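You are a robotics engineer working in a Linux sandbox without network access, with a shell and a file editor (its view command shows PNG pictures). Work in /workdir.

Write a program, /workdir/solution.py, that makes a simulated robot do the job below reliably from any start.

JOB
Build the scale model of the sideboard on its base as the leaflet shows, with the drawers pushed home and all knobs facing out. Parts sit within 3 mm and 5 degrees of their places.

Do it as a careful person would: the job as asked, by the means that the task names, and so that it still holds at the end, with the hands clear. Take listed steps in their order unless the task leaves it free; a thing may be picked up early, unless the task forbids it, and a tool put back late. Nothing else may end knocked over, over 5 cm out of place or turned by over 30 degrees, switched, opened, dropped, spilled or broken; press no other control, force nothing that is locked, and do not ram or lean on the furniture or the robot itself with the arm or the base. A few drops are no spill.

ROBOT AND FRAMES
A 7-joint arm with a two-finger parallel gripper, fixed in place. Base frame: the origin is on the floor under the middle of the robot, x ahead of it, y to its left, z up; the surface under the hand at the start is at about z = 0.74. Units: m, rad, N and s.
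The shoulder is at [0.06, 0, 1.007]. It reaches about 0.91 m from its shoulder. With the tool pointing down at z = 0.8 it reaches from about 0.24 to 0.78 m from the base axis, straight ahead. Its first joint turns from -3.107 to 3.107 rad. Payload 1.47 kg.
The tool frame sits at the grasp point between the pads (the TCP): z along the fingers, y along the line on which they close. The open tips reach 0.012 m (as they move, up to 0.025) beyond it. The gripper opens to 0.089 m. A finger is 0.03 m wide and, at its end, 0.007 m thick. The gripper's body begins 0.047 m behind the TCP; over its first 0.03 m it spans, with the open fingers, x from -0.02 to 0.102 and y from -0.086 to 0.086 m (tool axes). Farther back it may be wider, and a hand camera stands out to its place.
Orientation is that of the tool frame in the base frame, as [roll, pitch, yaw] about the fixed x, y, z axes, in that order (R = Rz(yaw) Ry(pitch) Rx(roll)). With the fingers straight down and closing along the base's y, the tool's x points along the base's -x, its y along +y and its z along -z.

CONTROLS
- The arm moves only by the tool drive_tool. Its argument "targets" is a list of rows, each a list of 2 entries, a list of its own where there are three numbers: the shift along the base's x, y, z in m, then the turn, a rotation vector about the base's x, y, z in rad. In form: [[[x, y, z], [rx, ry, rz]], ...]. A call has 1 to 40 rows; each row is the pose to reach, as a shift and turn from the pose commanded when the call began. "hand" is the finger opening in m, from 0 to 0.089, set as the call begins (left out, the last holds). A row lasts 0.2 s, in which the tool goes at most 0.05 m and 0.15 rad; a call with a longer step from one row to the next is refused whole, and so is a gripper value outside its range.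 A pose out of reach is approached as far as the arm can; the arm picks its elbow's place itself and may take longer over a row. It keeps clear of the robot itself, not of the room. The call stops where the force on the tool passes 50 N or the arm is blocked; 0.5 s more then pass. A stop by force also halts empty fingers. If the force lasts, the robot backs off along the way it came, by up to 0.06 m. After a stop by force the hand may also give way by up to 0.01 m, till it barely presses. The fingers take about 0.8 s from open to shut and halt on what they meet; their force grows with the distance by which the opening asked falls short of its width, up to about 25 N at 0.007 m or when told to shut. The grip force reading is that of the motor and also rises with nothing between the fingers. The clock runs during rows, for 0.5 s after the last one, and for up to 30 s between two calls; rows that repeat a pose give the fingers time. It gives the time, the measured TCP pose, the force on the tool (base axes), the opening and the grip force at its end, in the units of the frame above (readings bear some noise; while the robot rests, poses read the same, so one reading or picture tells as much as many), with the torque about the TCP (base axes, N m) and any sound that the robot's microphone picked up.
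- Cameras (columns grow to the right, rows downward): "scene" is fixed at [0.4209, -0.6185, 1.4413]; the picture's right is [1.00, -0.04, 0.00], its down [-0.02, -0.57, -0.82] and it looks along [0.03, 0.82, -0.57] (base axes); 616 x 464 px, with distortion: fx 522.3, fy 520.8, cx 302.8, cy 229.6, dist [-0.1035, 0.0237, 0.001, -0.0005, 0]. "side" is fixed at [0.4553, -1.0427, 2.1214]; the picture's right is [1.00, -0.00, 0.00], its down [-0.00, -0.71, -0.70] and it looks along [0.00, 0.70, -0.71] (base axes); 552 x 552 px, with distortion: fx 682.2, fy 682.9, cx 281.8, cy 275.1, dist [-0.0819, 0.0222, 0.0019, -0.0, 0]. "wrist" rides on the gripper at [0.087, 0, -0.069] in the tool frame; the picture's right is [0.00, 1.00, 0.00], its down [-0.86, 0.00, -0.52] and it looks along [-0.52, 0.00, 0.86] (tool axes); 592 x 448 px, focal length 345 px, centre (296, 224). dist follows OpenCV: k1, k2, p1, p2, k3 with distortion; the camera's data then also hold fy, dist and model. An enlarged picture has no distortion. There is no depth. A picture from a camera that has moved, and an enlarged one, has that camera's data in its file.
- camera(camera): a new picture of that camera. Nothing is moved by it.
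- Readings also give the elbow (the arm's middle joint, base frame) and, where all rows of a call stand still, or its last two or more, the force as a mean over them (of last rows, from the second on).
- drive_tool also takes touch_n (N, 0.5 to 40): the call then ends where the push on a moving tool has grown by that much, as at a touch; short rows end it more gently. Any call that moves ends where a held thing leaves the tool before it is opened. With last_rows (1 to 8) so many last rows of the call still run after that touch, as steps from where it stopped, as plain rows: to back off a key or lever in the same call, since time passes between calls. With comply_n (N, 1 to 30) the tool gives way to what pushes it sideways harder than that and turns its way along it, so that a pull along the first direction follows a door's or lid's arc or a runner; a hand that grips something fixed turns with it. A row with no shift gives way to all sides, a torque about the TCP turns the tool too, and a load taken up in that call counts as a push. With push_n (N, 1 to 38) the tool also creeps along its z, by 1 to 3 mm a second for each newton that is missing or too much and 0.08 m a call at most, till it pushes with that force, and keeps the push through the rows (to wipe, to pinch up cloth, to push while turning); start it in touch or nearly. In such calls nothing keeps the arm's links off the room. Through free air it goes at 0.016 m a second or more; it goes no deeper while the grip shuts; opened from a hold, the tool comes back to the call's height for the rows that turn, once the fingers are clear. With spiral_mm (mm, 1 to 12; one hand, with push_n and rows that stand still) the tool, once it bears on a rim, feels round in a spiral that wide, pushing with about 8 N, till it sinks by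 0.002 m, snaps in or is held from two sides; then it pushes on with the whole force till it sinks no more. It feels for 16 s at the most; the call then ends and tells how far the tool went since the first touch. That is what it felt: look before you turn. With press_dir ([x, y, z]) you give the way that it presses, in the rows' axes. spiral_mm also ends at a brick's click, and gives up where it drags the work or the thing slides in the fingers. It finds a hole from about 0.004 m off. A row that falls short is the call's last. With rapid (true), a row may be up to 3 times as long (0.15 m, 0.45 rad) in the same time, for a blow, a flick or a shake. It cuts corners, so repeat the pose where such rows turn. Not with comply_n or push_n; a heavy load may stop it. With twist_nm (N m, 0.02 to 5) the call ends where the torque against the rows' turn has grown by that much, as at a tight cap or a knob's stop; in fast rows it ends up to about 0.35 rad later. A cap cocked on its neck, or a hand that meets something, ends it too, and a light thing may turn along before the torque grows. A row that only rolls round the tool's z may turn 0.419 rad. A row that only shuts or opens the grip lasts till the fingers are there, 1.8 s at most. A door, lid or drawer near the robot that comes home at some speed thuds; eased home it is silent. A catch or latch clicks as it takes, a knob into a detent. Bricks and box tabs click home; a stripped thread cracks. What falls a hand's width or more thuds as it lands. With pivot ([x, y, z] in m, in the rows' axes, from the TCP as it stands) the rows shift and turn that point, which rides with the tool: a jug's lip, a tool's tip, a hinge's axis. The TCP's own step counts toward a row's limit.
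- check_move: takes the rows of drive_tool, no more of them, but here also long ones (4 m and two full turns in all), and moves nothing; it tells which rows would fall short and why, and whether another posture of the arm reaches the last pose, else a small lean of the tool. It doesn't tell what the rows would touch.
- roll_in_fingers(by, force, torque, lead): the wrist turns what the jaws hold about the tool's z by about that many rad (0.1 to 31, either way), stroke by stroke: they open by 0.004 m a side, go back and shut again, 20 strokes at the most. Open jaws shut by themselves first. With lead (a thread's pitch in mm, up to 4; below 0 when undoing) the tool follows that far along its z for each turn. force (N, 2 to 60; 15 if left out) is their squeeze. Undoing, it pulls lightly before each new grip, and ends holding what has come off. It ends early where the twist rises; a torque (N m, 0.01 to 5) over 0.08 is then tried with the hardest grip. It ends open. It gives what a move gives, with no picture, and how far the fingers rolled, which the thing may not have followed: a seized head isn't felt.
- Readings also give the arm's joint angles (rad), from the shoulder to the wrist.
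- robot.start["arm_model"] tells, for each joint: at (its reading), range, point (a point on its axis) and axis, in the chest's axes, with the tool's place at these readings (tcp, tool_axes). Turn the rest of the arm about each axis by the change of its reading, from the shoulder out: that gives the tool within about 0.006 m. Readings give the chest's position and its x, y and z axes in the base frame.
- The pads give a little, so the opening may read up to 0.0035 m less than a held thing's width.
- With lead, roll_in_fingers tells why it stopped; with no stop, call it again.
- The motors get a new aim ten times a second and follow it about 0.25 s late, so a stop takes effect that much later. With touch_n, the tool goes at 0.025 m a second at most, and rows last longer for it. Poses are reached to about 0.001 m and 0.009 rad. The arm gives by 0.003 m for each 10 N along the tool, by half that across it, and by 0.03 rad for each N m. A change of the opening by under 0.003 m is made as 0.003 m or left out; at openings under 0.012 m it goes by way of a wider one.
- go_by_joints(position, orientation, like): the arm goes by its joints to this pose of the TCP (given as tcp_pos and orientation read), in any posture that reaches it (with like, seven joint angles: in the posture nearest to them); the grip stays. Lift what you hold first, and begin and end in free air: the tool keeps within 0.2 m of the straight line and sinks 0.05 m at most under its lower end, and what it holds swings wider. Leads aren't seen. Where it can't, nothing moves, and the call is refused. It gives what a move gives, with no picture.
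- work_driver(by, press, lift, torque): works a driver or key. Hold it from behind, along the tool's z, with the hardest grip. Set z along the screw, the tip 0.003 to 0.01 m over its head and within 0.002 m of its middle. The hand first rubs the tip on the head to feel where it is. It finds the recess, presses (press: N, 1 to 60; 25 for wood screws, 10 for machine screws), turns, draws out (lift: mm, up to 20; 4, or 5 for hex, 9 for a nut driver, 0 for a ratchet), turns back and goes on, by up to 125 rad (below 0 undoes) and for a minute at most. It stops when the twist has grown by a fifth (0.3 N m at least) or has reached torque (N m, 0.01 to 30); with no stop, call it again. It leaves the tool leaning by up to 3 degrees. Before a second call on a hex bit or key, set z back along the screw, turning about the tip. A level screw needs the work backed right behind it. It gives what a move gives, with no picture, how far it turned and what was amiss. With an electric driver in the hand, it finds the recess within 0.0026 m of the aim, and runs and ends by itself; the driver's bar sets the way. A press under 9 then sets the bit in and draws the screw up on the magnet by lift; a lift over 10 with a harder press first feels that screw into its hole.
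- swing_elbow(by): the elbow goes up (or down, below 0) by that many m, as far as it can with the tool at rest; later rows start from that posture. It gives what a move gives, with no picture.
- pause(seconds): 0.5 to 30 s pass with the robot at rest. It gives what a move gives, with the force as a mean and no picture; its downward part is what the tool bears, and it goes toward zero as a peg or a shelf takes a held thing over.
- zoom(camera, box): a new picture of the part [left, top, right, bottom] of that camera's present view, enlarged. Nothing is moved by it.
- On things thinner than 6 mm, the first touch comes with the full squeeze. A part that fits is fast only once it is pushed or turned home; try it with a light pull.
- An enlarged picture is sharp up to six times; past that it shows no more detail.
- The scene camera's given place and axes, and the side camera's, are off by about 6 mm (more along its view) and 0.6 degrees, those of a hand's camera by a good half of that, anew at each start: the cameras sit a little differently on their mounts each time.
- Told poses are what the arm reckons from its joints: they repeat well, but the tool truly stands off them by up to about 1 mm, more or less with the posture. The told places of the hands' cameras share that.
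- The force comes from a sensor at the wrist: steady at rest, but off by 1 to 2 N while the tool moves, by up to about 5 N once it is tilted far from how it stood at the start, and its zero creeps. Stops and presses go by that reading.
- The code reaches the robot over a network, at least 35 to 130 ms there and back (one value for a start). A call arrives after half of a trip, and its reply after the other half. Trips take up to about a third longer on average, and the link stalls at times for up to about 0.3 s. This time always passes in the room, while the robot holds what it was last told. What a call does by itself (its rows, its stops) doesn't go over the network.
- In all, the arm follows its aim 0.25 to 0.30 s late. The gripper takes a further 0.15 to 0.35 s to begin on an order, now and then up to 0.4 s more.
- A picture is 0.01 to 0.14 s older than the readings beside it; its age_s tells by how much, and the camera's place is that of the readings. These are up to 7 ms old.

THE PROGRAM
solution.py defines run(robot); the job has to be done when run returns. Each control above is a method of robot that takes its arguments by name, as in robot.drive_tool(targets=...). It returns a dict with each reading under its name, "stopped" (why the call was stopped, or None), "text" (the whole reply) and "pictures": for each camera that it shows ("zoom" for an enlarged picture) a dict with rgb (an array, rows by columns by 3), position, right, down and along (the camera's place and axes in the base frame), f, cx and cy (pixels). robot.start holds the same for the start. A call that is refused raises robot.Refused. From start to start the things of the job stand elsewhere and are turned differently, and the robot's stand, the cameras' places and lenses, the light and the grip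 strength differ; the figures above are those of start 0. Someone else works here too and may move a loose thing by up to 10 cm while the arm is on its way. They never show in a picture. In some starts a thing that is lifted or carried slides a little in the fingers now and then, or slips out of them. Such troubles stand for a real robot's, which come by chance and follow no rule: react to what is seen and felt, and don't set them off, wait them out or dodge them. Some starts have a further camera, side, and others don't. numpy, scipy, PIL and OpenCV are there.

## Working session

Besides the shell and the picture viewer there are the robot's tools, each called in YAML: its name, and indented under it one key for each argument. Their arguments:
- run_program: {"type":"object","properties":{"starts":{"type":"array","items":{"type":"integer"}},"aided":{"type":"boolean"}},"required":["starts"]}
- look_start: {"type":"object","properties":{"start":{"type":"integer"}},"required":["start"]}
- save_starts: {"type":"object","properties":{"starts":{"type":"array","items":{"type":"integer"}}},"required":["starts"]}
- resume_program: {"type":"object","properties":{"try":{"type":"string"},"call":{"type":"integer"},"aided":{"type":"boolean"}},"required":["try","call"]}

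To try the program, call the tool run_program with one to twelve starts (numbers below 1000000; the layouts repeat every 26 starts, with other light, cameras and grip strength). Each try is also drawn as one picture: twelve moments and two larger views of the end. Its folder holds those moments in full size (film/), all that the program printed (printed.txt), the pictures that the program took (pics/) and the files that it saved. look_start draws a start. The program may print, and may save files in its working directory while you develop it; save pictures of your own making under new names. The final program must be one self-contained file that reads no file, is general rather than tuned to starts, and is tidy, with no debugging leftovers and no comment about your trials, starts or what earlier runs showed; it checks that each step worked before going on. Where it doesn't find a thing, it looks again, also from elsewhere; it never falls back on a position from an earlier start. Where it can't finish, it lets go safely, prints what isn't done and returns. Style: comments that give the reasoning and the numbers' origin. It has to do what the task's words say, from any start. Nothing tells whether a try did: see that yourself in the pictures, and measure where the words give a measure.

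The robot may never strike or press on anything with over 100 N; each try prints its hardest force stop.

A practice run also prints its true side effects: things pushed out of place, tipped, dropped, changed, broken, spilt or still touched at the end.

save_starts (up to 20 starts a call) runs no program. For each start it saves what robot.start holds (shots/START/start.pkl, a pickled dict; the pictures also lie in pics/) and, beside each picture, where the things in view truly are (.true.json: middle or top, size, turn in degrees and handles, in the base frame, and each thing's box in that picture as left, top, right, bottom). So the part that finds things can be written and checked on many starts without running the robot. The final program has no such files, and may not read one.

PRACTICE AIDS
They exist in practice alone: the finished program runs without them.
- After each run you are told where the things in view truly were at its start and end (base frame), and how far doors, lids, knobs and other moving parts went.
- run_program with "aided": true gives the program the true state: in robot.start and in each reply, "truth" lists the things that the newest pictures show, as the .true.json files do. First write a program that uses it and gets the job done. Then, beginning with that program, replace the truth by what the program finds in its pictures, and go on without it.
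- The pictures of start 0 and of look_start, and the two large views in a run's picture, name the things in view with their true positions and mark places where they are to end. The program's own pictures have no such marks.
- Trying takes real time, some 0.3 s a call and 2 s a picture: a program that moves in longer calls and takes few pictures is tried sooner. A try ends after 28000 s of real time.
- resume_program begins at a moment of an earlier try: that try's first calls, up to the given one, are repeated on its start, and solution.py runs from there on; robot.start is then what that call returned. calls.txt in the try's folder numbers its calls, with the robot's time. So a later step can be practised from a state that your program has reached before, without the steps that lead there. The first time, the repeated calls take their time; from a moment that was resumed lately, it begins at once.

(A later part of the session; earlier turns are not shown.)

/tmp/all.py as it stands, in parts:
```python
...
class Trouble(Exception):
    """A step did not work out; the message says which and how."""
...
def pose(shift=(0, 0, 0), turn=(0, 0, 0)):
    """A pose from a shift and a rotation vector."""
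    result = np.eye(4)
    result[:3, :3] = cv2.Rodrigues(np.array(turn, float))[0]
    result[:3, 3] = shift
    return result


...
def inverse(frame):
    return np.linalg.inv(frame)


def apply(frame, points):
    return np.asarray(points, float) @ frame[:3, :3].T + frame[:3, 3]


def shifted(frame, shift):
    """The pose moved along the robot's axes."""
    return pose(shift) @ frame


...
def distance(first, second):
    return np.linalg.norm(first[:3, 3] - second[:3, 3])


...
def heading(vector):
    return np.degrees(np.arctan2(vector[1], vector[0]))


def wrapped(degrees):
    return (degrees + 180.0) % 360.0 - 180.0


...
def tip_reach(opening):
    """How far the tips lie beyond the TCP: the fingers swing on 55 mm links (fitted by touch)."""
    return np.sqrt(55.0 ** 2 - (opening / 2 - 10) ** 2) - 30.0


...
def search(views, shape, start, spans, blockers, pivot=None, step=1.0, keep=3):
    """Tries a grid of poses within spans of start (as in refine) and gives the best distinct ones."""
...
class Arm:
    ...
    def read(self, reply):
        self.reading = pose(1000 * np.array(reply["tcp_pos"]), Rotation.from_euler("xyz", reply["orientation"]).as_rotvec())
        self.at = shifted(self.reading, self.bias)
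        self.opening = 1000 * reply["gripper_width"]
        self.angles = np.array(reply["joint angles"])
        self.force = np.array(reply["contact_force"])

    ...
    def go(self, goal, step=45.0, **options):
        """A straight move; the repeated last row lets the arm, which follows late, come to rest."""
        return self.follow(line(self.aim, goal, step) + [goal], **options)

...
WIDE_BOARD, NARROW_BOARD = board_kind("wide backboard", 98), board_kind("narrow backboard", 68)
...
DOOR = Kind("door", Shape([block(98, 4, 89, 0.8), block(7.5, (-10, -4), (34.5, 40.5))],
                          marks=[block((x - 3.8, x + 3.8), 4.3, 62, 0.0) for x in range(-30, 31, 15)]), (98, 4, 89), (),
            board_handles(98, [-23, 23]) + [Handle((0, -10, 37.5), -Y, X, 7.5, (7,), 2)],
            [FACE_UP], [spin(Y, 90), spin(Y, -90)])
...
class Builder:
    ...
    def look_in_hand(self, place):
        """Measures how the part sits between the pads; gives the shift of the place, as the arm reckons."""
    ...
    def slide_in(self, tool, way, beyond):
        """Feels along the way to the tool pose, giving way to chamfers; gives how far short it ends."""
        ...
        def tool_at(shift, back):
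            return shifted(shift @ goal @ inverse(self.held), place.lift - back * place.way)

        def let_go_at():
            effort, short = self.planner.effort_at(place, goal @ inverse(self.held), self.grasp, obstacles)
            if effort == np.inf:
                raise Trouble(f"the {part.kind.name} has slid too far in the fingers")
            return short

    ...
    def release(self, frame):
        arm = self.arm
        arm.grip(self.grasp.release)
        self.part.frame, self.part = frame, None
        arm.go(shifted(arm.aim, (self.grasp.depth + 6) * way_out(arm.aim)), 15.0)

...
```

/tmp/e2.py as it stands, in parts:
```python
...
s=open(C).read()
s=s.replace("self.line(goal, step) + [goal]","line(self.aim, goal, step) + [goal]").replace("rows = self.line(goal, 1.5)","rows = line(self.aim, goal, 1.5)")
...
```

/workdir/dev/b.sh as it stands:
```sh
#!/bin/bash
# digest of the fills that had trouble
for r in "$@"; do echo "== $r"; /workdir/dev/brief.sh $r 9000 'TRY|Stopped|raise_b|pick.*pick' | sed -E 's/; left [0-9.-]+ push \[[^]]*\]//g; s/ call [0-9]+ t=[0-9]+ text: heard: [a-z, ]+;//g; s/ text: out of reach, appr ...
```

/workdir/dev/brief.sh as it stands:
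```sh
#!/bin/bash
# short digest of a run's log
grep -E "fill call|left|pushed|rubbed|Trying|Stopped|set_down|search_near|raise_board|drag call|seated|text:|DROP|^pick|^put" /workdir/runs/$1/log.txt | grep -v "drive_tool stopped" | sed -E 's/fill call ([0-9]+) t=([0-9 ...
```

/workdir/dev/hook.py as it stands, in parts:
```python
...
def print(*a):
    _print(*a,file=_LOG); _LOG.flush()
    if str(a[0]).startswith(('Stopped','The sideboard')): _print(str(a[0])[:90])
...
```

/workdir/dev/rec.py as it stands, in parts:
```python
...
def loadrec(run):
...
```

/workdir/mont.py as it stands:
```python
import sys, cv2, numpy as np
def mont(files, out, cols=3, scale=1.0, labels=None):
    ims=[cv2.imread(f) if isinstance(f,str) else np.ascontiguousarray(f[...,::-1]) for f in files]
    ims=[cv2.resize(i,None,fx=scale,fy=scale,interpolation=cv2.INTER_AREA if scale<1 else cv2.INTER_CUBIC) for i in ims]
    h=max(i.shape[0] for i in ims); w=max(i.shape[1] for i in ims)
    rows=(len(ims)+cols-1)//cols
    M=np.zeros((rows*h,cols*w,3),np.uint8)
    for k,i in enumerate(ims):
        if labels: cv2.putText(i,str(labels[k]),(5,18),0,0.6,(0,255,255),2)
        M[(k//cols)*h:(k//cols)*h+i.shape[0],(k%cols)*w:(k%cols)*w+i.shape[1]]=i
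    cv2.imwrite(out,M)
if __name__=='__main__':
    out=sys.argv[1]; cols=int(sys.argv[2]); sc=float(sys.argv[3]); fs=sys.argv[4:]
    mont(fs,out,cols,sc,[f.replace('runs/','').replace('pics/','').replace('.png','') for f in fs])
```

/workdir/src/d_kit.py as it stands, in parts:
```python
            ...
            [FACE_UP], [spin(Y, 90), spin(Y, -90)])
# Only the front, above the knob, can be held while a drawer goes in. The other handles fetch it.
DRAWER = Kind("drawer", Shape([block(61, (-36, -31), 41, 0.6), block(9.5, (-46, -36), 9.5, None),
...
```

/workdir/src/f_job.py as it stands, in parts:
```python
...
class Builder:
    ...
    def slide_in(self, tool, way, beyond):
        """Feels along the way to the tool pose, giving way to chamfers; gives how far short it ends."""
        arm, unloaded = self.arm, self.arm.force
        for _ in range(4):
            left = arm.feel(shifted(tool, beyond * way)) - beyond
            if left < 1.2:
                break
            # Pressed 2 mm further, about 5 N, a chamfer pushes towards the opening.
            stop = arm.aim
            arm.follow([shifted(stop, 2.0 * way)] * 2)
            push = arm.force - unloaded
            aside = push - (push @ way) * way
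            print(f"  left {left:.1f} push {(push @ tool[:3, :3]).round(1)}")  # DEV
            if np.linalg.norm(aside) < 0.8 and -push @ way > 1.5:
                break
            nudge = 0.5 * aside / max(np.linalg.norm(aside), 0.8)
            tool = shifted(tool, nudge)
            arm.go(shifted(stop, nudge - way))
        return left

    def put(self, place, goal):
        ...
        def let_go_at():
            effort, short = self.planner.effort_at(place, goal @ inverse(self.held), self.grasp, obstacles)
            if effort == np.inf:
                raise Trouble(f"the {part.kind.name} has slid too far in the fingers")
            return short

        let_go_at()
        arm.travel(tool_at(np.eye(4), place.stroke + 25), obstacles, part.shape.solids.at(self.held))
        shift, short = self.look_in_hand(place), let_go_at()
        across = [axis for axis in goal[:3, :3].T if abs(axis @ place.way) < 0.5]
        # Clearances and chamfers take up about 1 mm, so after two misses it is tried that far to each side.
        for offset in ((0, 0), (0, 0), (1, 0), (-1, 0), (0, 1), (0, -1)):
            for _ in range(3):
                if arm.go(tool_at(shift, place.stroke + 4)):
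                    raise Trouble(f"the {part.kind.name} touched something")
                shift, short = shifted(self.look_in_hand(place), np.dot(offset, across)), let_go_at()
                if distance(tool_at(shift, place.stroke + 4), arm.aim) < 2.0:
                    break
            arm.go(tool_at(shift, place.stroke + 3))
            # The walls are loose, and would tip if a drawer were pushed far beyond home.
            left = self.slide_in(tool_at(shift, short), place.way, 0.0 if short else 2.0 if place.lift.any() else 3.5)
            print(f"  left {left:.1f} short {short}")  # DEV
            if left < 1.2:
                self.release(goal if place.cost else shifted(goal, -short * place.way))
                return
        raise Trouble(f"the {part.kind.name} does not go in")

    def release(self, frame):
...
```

```bash
cd /workdir && cat > dev/t_stat.py <<'E'
import re,sys,glob
for run in sys.argv[1:]:
  for d in sorted(glob.glob(f'runs/{run}*')):
    try: t=open(d+'/log.txt').read()
    except: continue
    out=[]
    for seg in t.split('\nfill call')[1:]:
        kind=re.search(r'===== (.*) lens',seg).group(1)
        if not ('board' in kind or 'door' in kind) or 'Trying' in seg and 'slipped' in seg: continue
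        m=re.findall(r'look_in_hand refine .* d=\(([^|]*)\|([^)]*)\)',seg)
        lefts=re.findall(r'left (\S+) short',seg)
        if m: out.append('%s[%s|%s] %s'%(kind[0],m[0][0].strip(),m[0][1].strip(),','.join(lefts)))
    print(d[5:],' ; '.join(out))
E
python3 dev/t_stat.py 025 027 028 029 | cut -c1-420
```

```text
025_start10 w[0.8 -0.1 -0.3|-0.3 0.0 0.0] -0.5,0.5 ; n[0.2 0.1 -0.2|-0.0 -0.2 -0.2] 0.4
025_start11 
025_start12 
025_start9 
027_start1 w[-0.5 0.0 -0.0|-0.0 0.3 -0.2] 0.7 ; w[-0.4 -0.1 0.0|-0.0 -0.1 -0.2] 0.7 ; n[0.0 0.0 0.9|-0.0 -0.3 -0.3] 0.4 ; n[-0.7 -0.0 0.8|-0.0 -0.1 -0.3] 0.3 ; d[-1.2 -0.1 0.5|-0.0 -0.2 -0.0] 0.5 ; d[-0.3 -0.0 0.7|0.0 -0.0 -0.1] 0.3
027_start53 w[-1.4 -0.1 0.6|0.0 0.1 -0.1] 0.0 ; w[-0.5 -0.2 0.0|0.0 0.2 -0.1] 0.1 ; n[-1.0 -0.1 0.2|0.1 0.1 -0.1] 0.1 ; n[-0.8 -0.1 0.1|0.0 -0.2 -0.0] 7.4,-0.0 ; d[-1.6 -0.2 0.4|0.0 -0.0 -0.1] 0.5 ; d[-1.5 -0.1 0.6|0.0 0.2 -0.0] 0.2
027_start54 w[-0.7 -0.1 0.9|-0.2 0.0 0.4] 91.0,1.1 ; w[-2.1 0.0 1.0|-0.3 0.6 0.4] 90.8,1.4,90.6,1.1 ; n[-2.2 0.1 0.5|-0.3 0.1 0.5] 90.9,90.9,91.5,1.1 ; n[-0.5 -0.1 1.0|-0.2 0.0 0.3] 91.7,91.7,91.2,1.1 ; d[0.4 0.1 1.1|-0.1 0.4 0.1] 0.9 ; d[-0.4 0.2 0.6|-0.2 -0.2 0.1] 0.6
027_start55 w[0.0 -0.3 0.3|0.1 0.4 0.1] 1.2 ; w[-0.0 -0.4 -0.3|0.0 0.3 0.1] 1.0 ; n[0.5 -0.3 0.2|0.1 -0.1 0.1] 0.7 ; n[0.1 -0.4 0.8|0.0 0.1 0.1] 1.0 ; d[0.1 -0.4 0.4|0.1 0.2 0.1] 0.2 ; d[-0.1 -0.3 -0.0|0.0 0.2 0.1] 0.4
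027_start56 
027_start57 w[-0.7 0.2 0.8|-0.0 0.7 0.0] 1.0 ; w[-0.0 0.0 0.6|-0.1 0.2 0.2] 90.5,0.6 ; n[0.4 0.1 1.0|-0.0 0.1 0.2] 1.2 ; n[-0.4 0.1 0.5|-0.0 0.1 0.2] 0.9 ; d[1.2 0.2 0.5|0.0 0.2 -0.0] 0.3 ; d[-0.0 0.2 0.1|0.1 0.4 -0.1] 0.2
027_start58 w[-0.1 -0.1 0.4|0.1 -0.3 -0.1] 90.8,0.9 ; w[-1.0 0.2 0.0|-0.0 0.6 0.3] 0.7 ; n[-1.9 -0.2 0.8|-0.0 0.1 -0.4] 0.9 ; n[-0.4 -0.2 0.1|0.0 -0.2 -0.3] 90.7,0.7 ; d[-2.6 -0.2 0.0|-0.1 -0.2 0.1] 0.8 ; d[-0.2 0.1 0.4|0.1 0.3 0.0] 0.4
027_start61 w[0.1 -0.0 -0.1|-0.0 0.1 0.0] 0.4 ; w[-0.3 0.1 -0.7|-0.0 -0.0 0.1] 0.7 ; n[0.4 -0.1 0.1|-0.0 -0.4 -0.1] 0.4 ; n[0.2 -0.1 -0.7|-0.1 -0.0 0.0] 0.4 ; d[0.9 0.1 -0.6|0.1 -0.5 0.0] 0.2 ; d[-0.4 0.1 0.2|0.1 0.1 0.0] 0.4
028_start52 
028_start56 
028_start59 
028_start60 
028_start62 
028_start63 
029_start52 
029_start56 
029_start60 
029_start62 
029_start63 
```

```bash
cd /workdir && cat dev/calls.py; cat dev/lib.py | head -40; ls shots | head; cat shots/$(ls shots | head -1)/pics/*scene.true.json | head -40
```

```text
import pickle,sys,numpy as np
R=pickle.load(open(f'/workdir/runs/{sys.argv[1]}/rec.pkl','rb'))
a,b=int(sys.argv[2]),int(sys.argv[3])
for n,name,k,rep in R['calls']:
    if a<=n<=b and name not in ('zoom','camera'):
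        t=k.get('targets')
        print(n,name,{x:y for x,y in k.items() if x!='targets'},len(t) if t else '',np.round(1000*np.array(t[-1][0]),1) if t else '','->',np.round(1000*np.array(rep['tcp_pos']),1),'F',np.round(rep['contact_force'],1),'w %.1f g %.1f'%(1000*rep['gripper_width'],rep['grip_force']),(rep.get('stopped') or '')[:50])
import sys,pickle,json,time,glob,os
sys.path.insert(0,'/workdir')
import numpy as np, cv2
from mont import mont
SRC=['a_geom','b_vision','c_arm']+[os.path.basename(f)[:-3] for f in sorted(glob.glob('/workdir/src/[d-z]_*.py'))]
exec(compile('\n\n'.join(open(f'/workdir/src/{n}.py').read() for n in SRC),'/tmp/all.py','exec'))
open('/tmp/all.py','w').write('\n\n'.join(open(f'/workdir/src/{n}.py').read() for n in SRC))
def mkview(d,lens,opening=89.):
    t=d['told']
    return View(dict(rgb=d['rgb'],f=d['f'],cx=d['c'][0],cy=d['c'][1],right=t[:3,0],down=t[:3,1],along=t[:3,2],position=t[:3,3]/1000),lens,d.get('opening',opening))
def load(run,lens=None):
    lens=lens or Lens()
    return [mkview(d,lens) for d in pickle.load(open(f'/workdir/runs/{run}/views.pkl','rb'))]
def truth(s):
    f=glob.glob(f'/workdir/shots/{s}/pics/*side.true.json')
    out={}
    for g in glob.glob(f'/workdir/shots/{s}/pics/*.true.json'):
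        t=json.load(open(g))
        if len(t)>len(out): out=t
    return out
def draw(view,things,scale=2,blockers=None,cols=((255,0,0),(0,255,255),(255,255,0),(255,0,255))):
    img=cv2.resize(np.clip(view.image,0,255).astype(np.uint8),None,fx=scale,fy=scale,interpolation=cv2.INTER_CUBIC)
    for k,t in enumerate(things):
        pts,n,w=view.edges(t.shape,t.frame,blockers or Solids())
        px=(view.pixels(apply(inverse(view.camera)@t.frame,pts))+0.5)*scale-0.5
        for p in px: cv2.circle(img,(int(round(p[0]*16)),int(round(p[1]*16))),12,cols[k%len(cols)],-1,cv2.LINE_AA,4)
    return img
def ps(F):
    e=Rotation.from_matrix(F[:3,:3]).as_euler('xyz',degrees=True)
    return '(%.1f %.1f %.1f | %.1f %.1f %.1f)'%(*F[:3,3],*e)
0
1
10
11
12
2
2600
260003
26002
2601
{"time_s": 0.0, "things": [{"name": "model end", "centre": [-0.001, 0.512, 0.8], "size": [0.014, 0.08, 0.104], "yaw": -50.0, "tilt": 3, "foot_top_z": [0.748, 0.852], "box": [97, 165, 130, 207]}, {"name": "model divider", "centre": [-0.03, 0.547, 0.8], "size": [0.018, 0.08, 0.104], "yaw": -50.0, "tilt": 0, "foot_top_z": [0.748, 0.852], "box": [90, 160, 123, 200]}, {"name": "model divider", "centre": [0.029, 0.476, 0.8], "size": [0.018, 0.08, 0.104], "yaw": -50.0, "tilt": 0, "foot_top_z": [0.748, 0.852], "box": [106, 172, 140, 214]}, {"name": "model divider", "centre": [0.089, 0.406, 0.8], "size": [0.018, 0.08, 0.104], "yaw": -50.0, "tilt": 0, "foot_top_z": [0.748, 0.852], "box": [124, 187, 163, 231]}, {"name": "model end", "centre": [0.059, 0.441, 0.8], "size": [0.014, 0.08, 0.104], "yaw": 130.0, "tilt": 3, "foot_top_z": [0.748, 0.852], "box": [116, 180, 149, 222]}, {"name": "wide model shelf", "centre": [0.105, 0.662, 0.761], "size": [0.091, 0.056, 0.006], "yaw": -65.0, "tilt": 0, "foot_top_z": [0.758, 0.764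], "box": [159, 162, 188, 182]}, {"name": "wide model backboard", "centre": [0.622, 0.127, 0.793], "size": [0.098, 0.004, 0.089], "yaw": -47.0, "tilt": 0, "foot_top_z": [0.748, 0.837], "box": [378, 256, 423, 310]}, {"name": "narrow model shelf", "centre": [0.151, 0.563, 0.761], "size": [0.061, 0.056, 0.006], "yaw": -65.0, "tilt": 0, "foot_top_z": [0.758, 0.764], "box": [171, 181, 198, 199]}, {"name": "narrow model backboard", "centre": [0.566, 0.076, 0.793], "size": [0.068, 0.004, 0.089], "yaw": -47.0, "tilt": 0, "foot_top_z": [0.748, 0.837], "box": [358, 278, 390, 327]}, {"name": "narrow model shelf", "centre": [0.238, 0.603, 0.761], "size": [0.061, 0.056, 0.006], "yaw": -65.0, "tilt": 0, "foot_top_z": [0.758, 0.764], "box": [206, 173, 233, 190]}, {"name": "narrow model backboard", "centre": [0.594, 0.101, 0.793], "size": [0.068, 0.004, 0.089], "yaw": -47.0, "tilt": 0, "foot_top_z": [0.748, 0.837], "box": [371, 268, 403, 316]}, {"name": "wide model shelf", "centre": [0.192, 0.702, 0.761], "size": [0.091, 0.056, 0.006], "yaw": -65.0, "tilt": 0, "foot_top_z": [0.758, 0.764], "box": [192, 155, 221, 174]}, {"name": "wide model backboard", "centre": [0.65, 0.153, 0.793], "size": [0.098, 0.004, 0.089], "yaw": -47.0, "tilt": 0, "foot_top_z": [0.748, 0.837], "box": [390, 248, 435, 300]}, {"name": "model drawer", "centre": [0.705, -0.038, 0.76], "size": [0.061, 0.082, 0.041], "yaw": -101.0, "tilt": 0, "foot_top_z": [0.74, 0.781], "box": [438, 340, 492, 388]}, {"name": "model drawer", "centre": [0.824, 0.173, 0.76], "size": [0.061, 0.082, 0.041], "yaw": 14.0, "tilt": 0, "foot_top_z": [0.74, 0.781], "box": [466, 260, 515, 300]}, {"name": "model drawer", "centre": [0.609, 0.307, 0.76], "size": [0.061, 0.082, 0.041], "yaw": 51.0, "tilt": 0, "foot_top_z": [0.74, 0.781], "box": [352,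 226, 396, 263]}]}
```

```bash
cd /workdir && cat > dev/t_mom.py <<'E'
from dev.rec import *
import re
for run in sys.argv[1:]:
    V,rec,R=loadrec(run); calls={c[0]:c for c in R['calls']}
    t=open(f'runs/{run}/log.txt').read().split('\n')
    B=R['states'][0]['base'][:3,:3]
    kind=''
    for i,l in enumerate(t):
        if l.startswith('fill'): kind=l.split('=====')[1].split('lens')[0]; print(kind)
        if 'board' in kind or 'door' in kind:
            m=re.match(r'\s+left (\S+) push',l)
            if m and float(m.group(1))>3:
                n=int(re.search(r'call (\d+)',t[i-1]).group(1))
                a,b=calls[n-1][3],calls[n+1][3]
                F=(np.array(b['contact_force'])-a['contact_force'])@B; M=(np.array(b['moment'])-a['moment'])@B
                print('   call',n,'left',m.group(1),'F',F.round(1),'M',M.round(3),'x of contact %.0f'%(1000*(-M[1]-0.075*F[0])/F[2]), 'y %.0f'%(1000*(M[0]-0.075*F[1])/F[2]))
            if 'short' in l and 'left' in l: print('  ',l.strip())
E
dev/py -m dev.t_mom 027_start54 027_start58 027_start57 030_start54
```

```text
 end 
 end 
 divider 
 divider 
 divider 
 wide shelf 
 wide shelf 
 narrow shelf 
 narrow shelf 
 wide backboard 
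   call 287 left 91.0 F [0.2 0.1 3.2] M [-0.007  0.092 -0.02 ] x of contact -34 y -4
   left 91.0 short 0.0
   left 1.1 short 0.0
 wide backboard 
   call 322 left 90.8 F [ 0.2 -0.2  3.5] M [-0.014  0.099  0.01 ] x of contact -33 y 0
   left 90.8 short 0.0
   left 1.4 short 0.0
   call 346 left 90.6 F [ 0.  -0.4  3.2] M [-0.021 -0.134 -0.01 ] x of contact 42 y 3
   left 90.6 short 0.0
   left 1.1 short 0.0
 narrow backboard 
   call 382 left 90.9 F [ 0.3 -0.4  3.4] M [-0.014  0.113  0.03 ] x of contact -40 y 5
   left 90.9 short 0.0
   call 389 left 90.1 F [ 0.1  0.1 -0.1] M [-0.014  0.028 -0.   ] x of contact 336 y 195
   call 392 left 90.9 F [-0.3 -0.3  3. ] M [-0.021 -0.05  -0.01 ] x of contact 24 y 0
   left 90.9 short 0.0
   call 399 left 91.5 F [ 0.4 -0.4  4. ] M [-0.007 -0.092  0.   ] x of contact 16 y 5
   left 91.5 short 0.0
   left 1.1 short 0.0
 narrow backboard 
   call 441 left 91.7 F [ 0.5 -0.5  3.5] M [-0.021  0.12   0.01 ] x of contact -45 y 4
   left 91.7 short 0.0
   call 448 left 91.7 F [ 0.2 -0.2  3.4] M [-0.057  0.113  0.01 ] x of contact -38 y -12
   left 91.7 short 0.0
   call 455 left 91.2 F [-0.2 -0.4  3.6] M [-0.014 -0.057 -0.01 ] x of contact 20 y 3
   left 91.2 short 0.0
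   left 1.1 short 0.0
 drawer 
 drawer 
 drawer 
 door 
   left 0.9 short 0.0
 door 
   left 0.6 short 0.0
 top plank 
 top plank 
 end 
 end 
 divider 
 divider 
 divider 
 wide shelf 
 wide shelf 
 narrow shelf 
 narrow shelf 
 wide backboard 
   call 287 left 90.8 F [ 0.1 -0.1  3.2] M [-0.071  0.198 -0.   ] x of contact -63 y -20
   left 90.8 short 0.0
   left 0.9 short 0.0
 wide backboard 
   left 0.7 short 0.0
 narrow backboard 
   left 0.9 short 0.0
 narrow backboard 
   call 366 left 90.7 F [ 0.1 -0.4  3.3] M [-0.071  0.042 -0.01 ] x of contact -16 y -12
   left 90.7 short 0.0
   left 0.7 short 0.0
 drawer 
 drawer 
 drawer 
 door 
   left 0.8 short 0.0
 door 
   left 0.4 short 0.0
 top plank 
 top plank 
 end 
 end 
 divider 
 divider 
 divider 
 wide shelf 
 wide shelf 
 narrow shelf 
 narrow shelf 
 wide backboard 
   left 1.0 short 0.0
 wide backboard 
   call 334 left 90.5 F [ 0.2 -0.4  3.5] M [-0.03  0.11  0.03] x of contact -36 y 0
   left 90.5 short 0.0
   left 0.6 short 0.0
 narrow backboard 
   left 1.2 short 0.0
 narrow backboard 
   left 0.9 short 0.0
 drawer 
 drawer 
 drawer 
 door 
   left 0.3 short 0.0
 door 
   left 0.2 short 0.0
 top plank 
 top plank 
 end 
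 end 
 divider 
 divider 
 divider 
 wide shelf 
 wide shelf 
 narrow shelf 
 narrow shelf 
 wide backboard 
   call 277 left 90.7 F [-0.1 -0.4  3.1] M [-0.078 -0.106 -0.02 ] x of contact 36 y -17
   left 90.7 short 0.0
   left 1.5 short 0.0
   left 1.1 short 0.0
 wide backboard 
   call 316 left 90.2 F [-0.4 -0.3  3.2] M [-0.042 -0.156 -0.01 ] x of contact 58 y -7
   left 90.2 short 0.0
   call 323 left 91.0 F [0.3 0.1 3.8] M [-0.007  0.148 -0.   ] x of contact -45 y -5
   left 91.0 short 0.0
   call 330 left 90.8 F [ 0.  -0.3  3.2] M [-0.035 -0.106 -0.02 ] x of contact 33 y -4
   left 90.8 short 0.0
   call 341 left 91.4 F [ 0.1 -0.6  3.1] M [-0.     0.099  0.01 ] x of contact -35 y 14
   left 91.4 short 0.0
   call 348 left 91.1 F [-0.4  0.4  3.3] M [-0.007 -0.106  0.01 ] x of contact 42 y -12
   left 91.1 short 0.0
   left 1.5 short 0.0
   call 368 left 17.9 F [-0.1 -1.1  2.8] M [-0.106  0.049  0.04 ] x of contact -16 y -9
   left 0.5 short 0.0
   call 389 left 91.2 F [-0.2 -0.2  2.9] M [ 0.014  0.127 -0.   ] x of contact -38 y 10
   left 91.2 short 0.0
   left 1.1 short 0.0
 narrow backboard 
   call 418 left 91.5 F [0.1 0.4 2.9] M [ 0.007  0.092 -0.01 ] x of contact -34 y -7
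   left 91.5 short 0.0
   call 425 left 91.6 F [ 0.2 -0.5  3.3] M [-0.021  0.078  0.01 ] x of contact -28 y 5
   left 91.6 short 0.0
   call 432 left 91.2 F [-0.1 -0.6  3.3] M [-0.014 -0.085 -0.01 ] x of contact 27 y 10
   left 91.2 short 0.0
   left 1.3 short 0.0
   call 456 left 91.3 F [ 0.2 -0.5  3.6] M [-0.007  0.134  0.01 ] x of contact -42 y 8
   left 91.3 short 0.0
   left 1.5 short 0.0
   left 1.1 short 0.0
   call 504 left 90.8 F [ 0.1  0.  -0.2] M [-0.028  0.028  0.01 ] x of contact 194 y 141
   left 1.1 short 0.0
 narrow backboard 
 narrow backboard 
```

```bash
cd /workdir && cat > dev/t_mom.py <<'E'
from dev.rec import *
import re
for run in sys.argv[1:]:
    V,rec,R=loadrec(run); calls={c[0]:c for c in R['calls']}
    t=open(f'runs/{run}/log.txt').read().split('\n')
    BB=R['states'][0]['base']; B=BB[:3,:3]
    kind=''
    def where(n):
        r=calls[n][3]; T=pose(1000*np.array(r['tcp_pos']),Rotation.from_euler('xyz',r['orientation']).as_rotvec()); T=inverse(BB)@T
        p=apply(T,(0,0,tip_reach(4)+73)); 
        return 'foot %s yaw %.2f pitch %.2f'%(p.round(1),wrapped(2*heading(T[:3,0]))/2,np.degrees(T[2,0])*np.sign(T[0,0]))
    for i,l in enumerate(t):
        if l.startswith('fill'): kind=l.split('=====')[1].split('lens')[0]; 
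        if 'board' in kind or 'door' in kind:
            if l.startswith('fill'): print(kind)
            m=re.match(r'\s+left (\S+) (push|short)',l)
            if m and re.search(r'call (\d+)',t[i-1]):
                n=int(re.search(r'call (\d+)',t[i-1]).group(1))
                if m.group(2)=='push' and float(m.group(1))>3:
                    a,b=calls[n-1][3],calls[n+1][3]
                    F=(np.array(b['contact_force'])-a['contact_force'])@B; M=(np.array(b['moment'])-a['moment'])@B
                    print('   call',n,'MISS',where(n-1),'F',F.round(1),'x of contact %.0f'%(1000*(-M[1]-0.075*F[0])/F[2]))
                elif calls[n][2].get('targets') and len(calls[n][2]['targets'])>20: print('   call',n,'in  ',where(n-1),' end',where(n))
E
dev/py -m dev.t_mom 027_start54 030_start54 027_start58
```

```text
 wide backboard 
   call 287 MISS foot [-121.3   35.4   91.8] yaw -0.65 pitch 0.10 F [0.2 0.1 3.2] x of contact -34
   call 294 in   foot [-121.6   34.6   91.5] yaw -0.14 pitch 0.50  end foot [-1.216e+02  3.450e+01  1.000e-01] yaw -0.14 pitch 0.27
 wide backboard 
   call 322 MISS foot [126.3  33.8  91.4] yaw -0.65 pitch 0.68 F [ 0.2 -0.2  3.5] x of contact -33
   call 329 in   foot [126.7  34.7  91.3] yaw -0.25 pitch 0.50  end foot [126.1  34.2  -0.4] yaw -0.25 pitch 0.39
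   call 346 MISS foot [128.   34.3  91.3] yaw -0.25 pitch 0.50 F [ 0.  -0.4  3.2] x of contact 42
   call 357 in   foot [125.6  35.   90.9] yaw -0.65 pitch 0.85  end foot [125.6  34.4  -0.3] yaw -0.65 pitch 0.50
 narrow backboard 
   call 382 MISS foot [-33.6  35.4  91.7] yaw -0.36 pitch -0.01 F [ 0.3 -0.4  3.4] x of contact -40
   call 389 MISS foot [-32.4  34.8  91.7] yaw -0.65 pitch 0.10 F [ 0.1  0.1 -0.1] x of contact 336
   call 392 MISS foot [-32.4  34.7  89.7] yaw -0.65 pitch 0.10 F [-0.3 -0.3  3. ] x of contact 24
   call 399 MISS foot [-30.9  34.6  90.4] yaw -0.65 pitch 0.10 F [ 0.4 -0.4  4. ] x of contact 16
   call 410 in   foot [-33.6  34.3  91.3] yaw -0.14 pitch -0.01  end foot [-33.6  34.3   0.2] yaw -0.65 pitch -0.01
 narrow backboard 
   call 441 MISS foot [38.4 34.8 91.2] yaw -0.25 pitch 0.39 F [ 0.5 -0.5  3.5] x of contact -45
   call 448 MISS foot [37.2 34.7 91.7] yaw -0.77 pitch -0.13 F [ 0.2 -0.2  3.4] x of contact -38
   call 455 MISS foot [38.5 34.8 91.5] yaw -0.14 pitch 0.39 F [-0.2 -0.4  3.6] x of contact 20
   call 462 in   foot [36.  34.7 90.8] yaw -0.25 pitch -0.13  end foot [35.9 34.3 -0.5] yaw -0.25 pitch -0.13
 door 
   call 565 in   foot [-99.7 -35.3  91.4] yaw -0.39 pitch 0.27  end foot [-99.8 -35.8  -0.2] yaw -0.33 pitch 0.39
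 door 
   call 587 in   foot [147.  -34.9  92.7] yaw -0.33 pitch -0.13  end foot [147.1 -34.9  -0. ] yaw -0.27 pitch -0.13
 wide backboard 
   call 277 MISS foot [-119.8   35.2   91. ] yaw -0.10 pitch 0.92 F [-0.1 -0.4  3.1] x of contact 36
   call 284 in   foot [-120.    34.7   92.3] yaw -0.04 pitch 0.74  end foot [-120.3   35.2    0.6] yaw -0.10 pitch 0.63
   call 294 in   foot [-119.3   35.2   91.4] yaw -0.55 pitch 0.34  end foot [-119.9   35.5   -0. ] yaw -0.50 pitch 0.57
 wide backboard 
   call 316 MISS foot [128.5  35.1  91.7] yaw -0.50 pitch 0.74 F [-0.4 -0.3  3.2] x of contact 58
   call 323 MISS foot [127.9  35.4  92.3] yaw -0.61 pitch 0.46 F [0.3 0.1 3.8] x of contact -45
   call 330 MISS foot [128.5  34.8  91. ] yaw -0.55 pitch 0.51 F [ 0.  -0.3  3.2] x of contact 33
   call 341 MISS foot [126.4  35.6  91. ] yaw -0.38 pitch 0.51 F [ 0.1 -0.6  3.1] x of contact -35
   call 348 MISS foot [127.9  36.1  91.1] yaw -0.38 pitch 0.86 F [-0.4  0.4  3.3] x of contact 42
   call 355 in   foot [127.4  34.1  91. ] yaw -0.38 pitch 0.11  end foot [126.5  34.7  -0.5] yaw -0.38 pitch 0.06
   call 368 MISS foot [288.1   9.1  -3.7] yaw -0.38 pitch 0.46 F [-0.1 -1.1  2.8] x of contact -16
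   call 389 MISS foot [126.1  35.   91.5] yaw -0.67 pitch 0.06 F [-0.2 -0.2  2.9] x of contact -38
   call 396 in   foot [125.6  35.   91.5] yaw -0.61 pitch -0.06  end foot [125.1  34.8  -0.6] yaw -0.61 pitch -0.17
 narrow backboard 
   call 418 MISS foot [-31.5  36.2  92.7] yaw -0.78 pitch 0.51 F [0.1 0.4 2.9] x of contact -34
   call 425 MISS foot [-31.6  35.3  92. ] yaw -0.67 pitch 0.63 F [ 0.2 -0.5  3.3] x of contact -28
   call 432 MISS foot [-30.   34.9  91.2] yaw -0.15 pitch 0.57 F [-0.1 -0.6  3.3] x of contact 27
   call 439 in   foot [-32.5  35.4  91.5] yaw -0.67 pitch 0.51  end foot [-32.5  35.    0.1] yaw -0.67 pitch 0.51
   call 456 MISS foot [-30.9  36.   92. ] yaw -0.67 pitch 0.34 F [ 0.2 -0.5  3.6] x of contact -42
   call 467 in   foot [-30.5  34.6  92. ] yaw -0.21 pitch 0.86  end foot [-31.   35.2  -0. ] yaw -0.21 pitch 0.74
   call 504 MISS foot [-33.3  35.7  92.2] yaw -0.27 pitch 0.06 F [ 0.1  0.  -0.2] x of contact 194
   call 507 in   foot [-33.6  35.5  91.2] yaw -0.27 pitch -0.17  end foot [-33.2  35.1   0.3] yaw -0.27 pitch -0.17
 narrow backboard 
 narrow backboard 
 wide backboard 
   call 287 MISS foot [-122.8   36.7   91.7] yaw -0.09 pitch -0.36 F [ 0.1 -0.1  3.2] x of contact -63
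   call 294 in   foot [-122.2   36.7   92.6] yaw 0.49 pitch -0.36  end foot [-122.3   36.5    0.2] yaw 0.31 pitch -0.08
 wide backboard 
   call 318 in   foot [125.   36.7  92.3] yaw 0.09 pitch -0.25  end foot [1.255e+02 3.680e+01 1.000e-01] yaw -0.03 pitch -0.19
 narrow backboard 
   call 342 in   foot [-32.8  36.1  91.9] yaw 0.26 pitch 0.21  end foot [-33.1  36.4  -0.1] yaw 0.26 pitch 0.21
 narrow backboard 
   call 366 MISS foot [36.8 37.2 93.2] yaw 0.09 pitch -0.25 F [ 0.1 -0.4  3.3] x of contact -16
   call 373 in   foot [37.4 37.1 93.1] yaw 0.09 pitch -0.08  end foot [36.6 36.5  0.3] yaw 0.09 pitch -0.08
 door 
   call 480 in   foot [-97.4 -33.5  93.4] yaw -0.03 pitch -0.36  end foot [-96.6 -33.9   0.4] yaw -0.14 pitch -0.25
 door 
   call 502 in   foot [148.  -33.2  92.7] yaw -0.32 pitch 0.44  end foot [147.9 -33.6  -0.2] yaw -0.32 pitch 0.38
```

```bash
cd /workdir && cat > /tmp/e.py <<'E'
from dev.ed import *
sub(F,'''        shift, short = self.look_in_hand(place), let_go_at()
        across = [axis for axis in goal[:3, :3].T if abs(axis @ place.way) < 0.5]
        # Clearances and chamfers take up about 1 mm, so after two misses it is tried that far to each side.
        for offset in ((0, 0), (0, 0), (1, 0), (-1, 0), (0, 1), (0, -1)):
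            for _ in range(3):
                if arm.go(tool_at(shift, place.stroke + 4)):
                    raise Trouble(f"the {part.kind.name} touched something")
                shift, short = shifted(self.look_in_hand(place), np.dot(offset, across)), let_go_at()
                if distance(tool_at(shift, place.stroke + 4), arm.aim) < 2.0:
                    break
            arm.go(tool_at(shift, place.stroke + 3))
            # The walls are loose, and would tip if a drawer were pushed far beyond home.
            left = self.slide_in(tool_at(shift, short), place.way, 0.0 if short else 2.0 if place.lift.any() else 3.5)
            print(f"  left {left:.1f} short {short}")  # DEV
            if left < 1.2:
                self.release(goal if place.cost else shifted(goal, -short * place.way))
                return
''','''        shift, short = self.look_in_hand(place), let_go_at()
        # The clearances are 0.4 mm a side, so tries 0.7 mm apart cannot pass over the opening.
        across = [0.7 * axis for axis in goal[:3, :3].T if abs(axis @ place.way) < 0.5]
        offsets = np.dot(sorted(itertools.product(range(-3, 4), repeat=2), key=np.linalg.norm), across)
        for tries in (5, 13, 37):
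            for _ in range(3):
                if arm.go(tool_at(shift, place.stroke + 4)):
                    raise Trouble(f"the {part.kind.name} touched something")
                shift, short = self.look_in_hand(place), let_go_at()
                if distance(tool_at(shift, place.stroke + 4), arm.aim) < 2.0:
                    break
            for offset in offsets[:tries]:
                arm.go(shifted(tool_at(shift, place.stroke + 3), offset))
                # The walls are loose, and would tip if a drawer were pushed far beyond home.
                beyond = 0.0 if short else 2.0 if place.lift.any() else 3.5
                if self.slide_in(shifted(tool_at(shift, short), offset), place.way, beyond):
                    self.release(goal if place.cost else shifted(goal, -short * place.way))
                    return
''')
sub(F,'''giving way to chamfers; gives how far short it ends."""
        arm, unloaded = self.arm, self.arm.force
''','''giving way to chamfers; gives whether it got there."""
        arm, unloaded = self.arm, self.arm.force
        # A board's height in the hand is only known to 1.5 mm, but nothing can stop it that near home.
        slack = 2.7 if self.part.kind in BOARDS else 1.2
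''')
sub(F,'''            if left < 1.2:
                break
''','''            print(f"  left {left:.1f} short")  # DEV
            if left < slack:
                return True
''')
sub(F,'''            arm.go(shifted(stop, nudge - way))
        return left
''','''            arm.go(shifted(stop, nudge - way))
        return False
''')
sub(D,'''# Only the front, above the knob,''','''BOARDS = WIDE_BOARD, NARROW_BOARD, DOOR
# Only the front, above the knob,''')
E
PYTHONPATH=. python3 /tmp/e.py; cat dev/cfg.py dev/drop.py; W=200 dev/b.sh 030_start59 030_start57 | cut -c1-200 | head -90
```

```text
_SEED=1; _ROWS=30; _LAST='door'; _ODDS=dict(backboard=0.4,door=0.5)
# ---- dev: opens the fingers at a random row of a carry, to exercise the recovery
_RNG=[None]; _DROPPED=set(); _put=Builder.put; _fill3=Builder.fill
def _put2(self,place,goal):
    arm,part=self.arm,self.part
    if _RNG[0] is None: _RNG[0]=np.random.default_rng(int(abs(self.bench.base.frame[0,3]))+_SEED)
    rng=_RNG[0]
    if id(part) not in _DROPPED and _sys._getframe(1).f_code.co_name=='carry_out':
        _DROPPED.add(id(part))
        if rng.uniform()<_ODDS.get(part.kind.name.split()[-1],0):
            tool=shifted(goal@inverse(self.held),place.lift-(place.stroke+25)*place.way)
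            path=arm.free_route(tool,hand(arm.opening)+part.shape.solids.at(self.held),self.bench.obstacles(part))
            k=int(rng.integers(0,min(len(path)-2,_ROWS)))
            if k: arm.follow(path[:k])
            print('DROP',part.kind.name,k,len(path))
            arm.follow(path[k:k+2],hand=min(89,arm.opening+14)/1000)
            raise Trouble('dropped')
    _put(self,place,goal)
Builder.put=_put2
def _fill4(self,place):
    _fill3(self,place)
    if place.kind.name.split()[-1]==_LAST and not any(p.kind.name.split()[-1]==_LAST and not p.seated for p in self.bench.parts): raise _R[0].Refused('enough')
Builder.fill=_fill4
== 030_start59
[287] wide backboard:;DROP 9; found@136 637 174 878;pick@316 tilt 36 c0.40 w 4 d 16 left 0.9;seat 0.2 0.98/65;seat 0.2 0.99/139;seat 0.3 0.99/211
[346] narrow backboard:;DROP 7; found@163 625 41 758;DROP 13; found@174 473 429 742;drag@402 narrow backboard by [21. 21. 0.] turn 0;drag@411 narrow backboard by [-30. 20. 0.] turn 53;TRY: the narrow 
[539] narrow backboard:;drag@541 narrow backboard by [-12. 6. -0.] turn 32;TRY: the narrow backboard is not where it was.; found@248 463 455 742;drag@567 narrow backboard by [-11. 4. -0.] turn 31;TRY:
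[671] narrow backboard:;drag@673 narrow backboard by [-6. 5. -1.] turn 28;TRY: the narrow backboard is not where it was.; found@308 457 453 742;drag@699 narrow backboard by [-5. 6. 0.] turn 27;TRY: th
== 030_start57
[276] wide backboard:;pick@279 tilt 1 c0.00 w 4 d 16;TRY: the part slipped out of the fingers.; found@123 425 -283 792;DROP 6; found@134 480 -277 801;pick@333 tilt 49 c4.25 w 4 d 16 left -1.3;pick@355
[431] narrow backboard:;DROP 5; found@191 503 -224 756;drag@460 narrow backboard by [ 21. -21. 0.] turn 0;TRY: the narrow backboard is not where it was.; found@203 503 -225 756;drag@487 narrow backboa
[590] narrow backboard:;drag@593 narrow backboard by [ 21. -21. 0.] turn 0;TRY: the narrow backboard is not where it was.; found@263 504 -225 756;drag@620 narrow backboard by [ 22. -21. 0.] turn 1;TRY
```

```bash
cd /workdir && dev/py dev/calls.py 030_start59 400 418; echo; dev/py dev/calls.py 030_start59 541 546;  echo; dev/py dev/calls.py 030_start57 458 466; grep -n "^drag\|search_near\|come_over" runs/030_start59/log.txt | sed -n '12,30p' | cut -c1-200; cat dev/mapdrop.py
```

```text
400 drive_tool {'hand': np.float64(0.0)} 23 [18.1 94.   0. ] -> [ 471.   396.6 1004.7] F [ 0.  -0.1  0.9] w 0.0 g 21.3 
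401 drive_tool {'hand': np.float64(0.0)} 16 [   2.4   34.5 -195.7] -> [473.7 430.8 809.1] F [0.  0.  0.5] w 0.0 g 20.9 
403 drive_tool {} 2 [  0.3  -0.3 -34.5] -> [473.7 430.8 774.2] F [0.2 0.1 0.6] w 0.0 g 21.1 
404 drive_tool {'touch_n': 4.0} 7 [ 0.  0. -9.] -> [473.7 430.9 768.5] F [-0.1 -0.5  1. ] w 0.0 g 21.8 stopped in row 7: the force on the tool changed by
405 drive_tool {'push_n': 6.0, 'press_dir': [0, 0, -1]} 9 [20.8 21.2  0. ] -> [495.1 451.7 768.7] F [-1.9 -2.6  7.6] w 0.0 g 22.2 
406 drive_tool {} 2 [ 0.  0. 25.] -> [494.4 452.1 791.7] F [ 0.1 -0.1  0.6] w 0.0 g 21.3 
407 drive_tool {'hand': np.float64(0.05)} 28 [-2.000e-01  1.000e-01  1.332e+02] -> [494.8 451.5 924.8] F [ 0.  -0.2  0.3] w 49.7 g 0.0 
408 drive_tool {'hand': np.float64(0.05)} 8 [  -0.    0. -120.] -> [494.3 452.3 804. ] F [0.1 0.  0.5] w 49.7 g 0.1 
410 drive_tool {'hand': np.float64(0.05)} 7 [ -6.7 -19.    5.9] -> [487.9 433.1 810.2] F [ 0.2 -0.1  0.5] w 49.7 g 0.0 
412 drive_tool {} 2 [  0.    0.1 -34.5] -> [488.2 433.8 776. ] F [0.3 0.2 0.5] w 49.7 g 0.1 
413 drive_tool {'touch_n': 4.0} 7 [ 0.  0. -9.] -> [488.3 434.2 770.7] F [-0.3 -0.4  1.7] w 49.7 g 0.0 stopped in row 7: the force on the tool changed by
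414 drive_tool {'push_n': 6.0, 'press_dir': [0, 0, -1]} 11 [-37.9  19.4  -0.1] -> [451.8 454.3 770.1] F [ 2.1 -0.2  6.2] w 50.4 g 1.5 
415 drive_tool {} 2 [ 0.  0. 25.] -> [449.7 454.3 791.9] F [ 0.2 -0.2  0.6] w 49.7 g 0.1 
416 drive_tool {'hand': 0.05} 7 [19.6 -1.1 22.8] -> [469.9 452.6 814.9] F [ 0.3 -0.1  0.4] w 49.7 g 0.2 

542 drive_tool {} 2 [  0.2   0.3 -33.7] -> [467.  446.1 776.3] F [0.2 0.  0.6] w 49.7 g 0.1 
543 drive_tool {'touch_n': 4.0} 7 [ 0.  0. -9.] -> [467.5 446.5 770.4] F [-0.1 -0.4  1.4] w 49.7 g 0.0 stopped in row 7: the force on the tool changed by
544 drive_tool {'push_n': 6.0, 'press_dir': [0, 0, -1]} 8 [-16.3   6.4  -0.1] -> [452.3 454.6 770.2] F [1.9 0.8 6.7] w 49.9 g 1.4 
545 drive_tool {} 2 [ 0.  0. 25.] -> [451.4 453.7 792.3] F [ 0.9 -0.1  0.8] w 49.7 g 0.0 
546 drive_tool {'hand': 0.05} 7 [19.2 -1.6 22.7] -> [470.6 451.1 814.7] F [0.2 0.1 0.1] w 49.7 g 0.0 

458 drive_tool {'hand': np.float64(0.0)} 24 [ 54.9 -38.8   0. ] -> [ 476.5 -208.9  972.2] F [0.5 0.  0.5] w 0.0 g 21.1 
459 drive_tool {'hand': np.float64(0.0)} 21 [  31.3  -23.9 -145.3] -> [ 507.5 -233.1  826.8] F [0.6 0.  0.4] w 0.0 g 20.4 
461 drive_tool {} 2 [ -2.9   9.1 -32.6] -> [ 504.8 -224.2  795.1] F [ 0.7 -0.4  0.4] w 0.0 g 20.8 
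462 drive_tool {'touch_n': 4.0} 7 [ 0.  0. -9.] -> [ 504.9 -224.4  787.2] F [0.9 0.1 0.9] w 0.0 g 21.0 stopped in row 7: the force on the tool changed by
463 drive_tool {'push_n': 6.0, 'press_dir': [0, 0, -1]} 9 [ 21.2 -20.7   0. ] -> [ 525.7 -245.2  781.9] F [0.6 0.  1.5] w 0.0 g 21.2 
464 drive_tool {} 2 [ 0.  0. 25.] -> [ 526.1 -244.3  806.4] F [0.6 0.2 0.2] w 0.0 g 21.1 
465 drive_tool {'hand': np.float64(0.05)} 17 [-2.7  8.1  2.9] -> [ 523.6 -236.6  809.7] F [ 0.5 -0.2  0.3] w 49.6 g 0.2 
244:  search_near pics [136, 137, 138, 139, 140, 141, 142, 143, 144, 145] True (637.1 174.6 878.7 | 42.5 -17.1 130.1) cpu=128
245:    #170 come_over locate WIDE_BOARD pics [146] score 0.93 shown 27 d=(-0.1 0.4 0.1 | -0.1 -0.0 -0.1)
282:    #199 come_over locate NARROW_BOARD pics [162] score 0.95 shown 40 d=(-1.5 -0.5 0.0 | -0.3 -0.0 -0.2)
291:  search_near pics [163, 164, 165, 166, 167, 168, 169, 170, 171, 172] True (625.3 41.2 758.1 | 21.2 95.6 84.5) cpu=169
292:    #203 come_over locate NARROW_BOARD pics [173] score 0.99 shown 40 d=(0.0 -0.1 -0.0 | 0.0 -0.1 0.1)
299:  search_near pics [174, 175, 176, 177, 178, 179, 180, 181, 182, 183] True (473.1 429.9 742.4 | 31.3 -109.2 -109.8) cpu=216
300:    #205 come_over locate NARROW_BOARD pics [184] score 0.93 shown 38 d=(-0.4 -0.2 -0.2 | -0.0 -0.3 -0.1)
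301:drag call 402 t=701 cpu=237: narrow backboard by [21. 21.  0.] turn 0 tool [  46.  597.  768. -105.    0.   -0.]
303:    #206 come_over locate NARROW_BOARD pics [185] score 0.46 shown 40 d=(-3.1 0.2 -3.6 | 0.4 -0.7 0.1)
304:    #207 come_over locate NARROW_BOARD pics [185] score 0.45 shown 40 d=(-3.2 0.2 -3.5 | 0.5 -0.8 0.4)
305:    #208 come_over locate NARROW_BOARD pics [185] score 1.00 shown 39 d=(16.0 -0.2 -3.6 | 0.7 -0.2 -0.2)
306:    #209 come_over locate NARROW_BOARD pics [186] score 1.00 shown 45 d=(0.0 -0.1 -0.2 | -0.0 0.0 0.0)
307:drag call 411 t=749 cpu=269: narrow backboard by [-30.  20.   0.] turn 53 tool [ 45. 608. 770.  76. -15.   4.]
309:    #210 come_over locate NARROW_BOARD pics [187] score 0.20 shown 41 d=(7.0 0.0 0.4 | -0.0 0.2 0.0)
310:    #211 come_over locate NARROW_BOARD pics [187] score 0.19 shown 41 d=(7.0 0.1 0.4 | -0.1 0.3 0.0)
311:    #212 come_over locate NARROW_BOARD pics [187] score 0.13 shown 49 d=(7.9 0.1 5.9 | -0.1 -3.0 0.1)
317:  search_near pics [188, 189, 190, 191, 192, 193, 194, 195, 196, 197] True (477.6 444.6 742.3 | 88.6 20.4 20.0) cpu=306
318:    #215 come_over locate NARROW_BOARD pics [198] score 0.98 shown 45 d=(0.2 -0.2 -0.3 | -0.6 -0.4 0.0)
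319:drag call 437 t=819 cpu=327: narrow backboard by [-25.  15.  -0.] turn 47 tool [ 46. 607. 770.  69. -15.   5.]
from dev.map import *
from dev.dropview import drops
ims=[]
for a in sys.argv[1:]:
    run,k=a.split(':'); R=pickle.load(open(f'runs/{run}/rec.pkl','rb')); d=drops(run)[int(k)]; b=bench_from(d['state'],R)
    loose=[p for p in b.parts if not p.seated and abs(p.frame[2,2])<0.95]
    im,px=bmap(b,loose,0.6,a); ims.append(im[:520])
mont(ims,'v/a.png',2,1.0)
```

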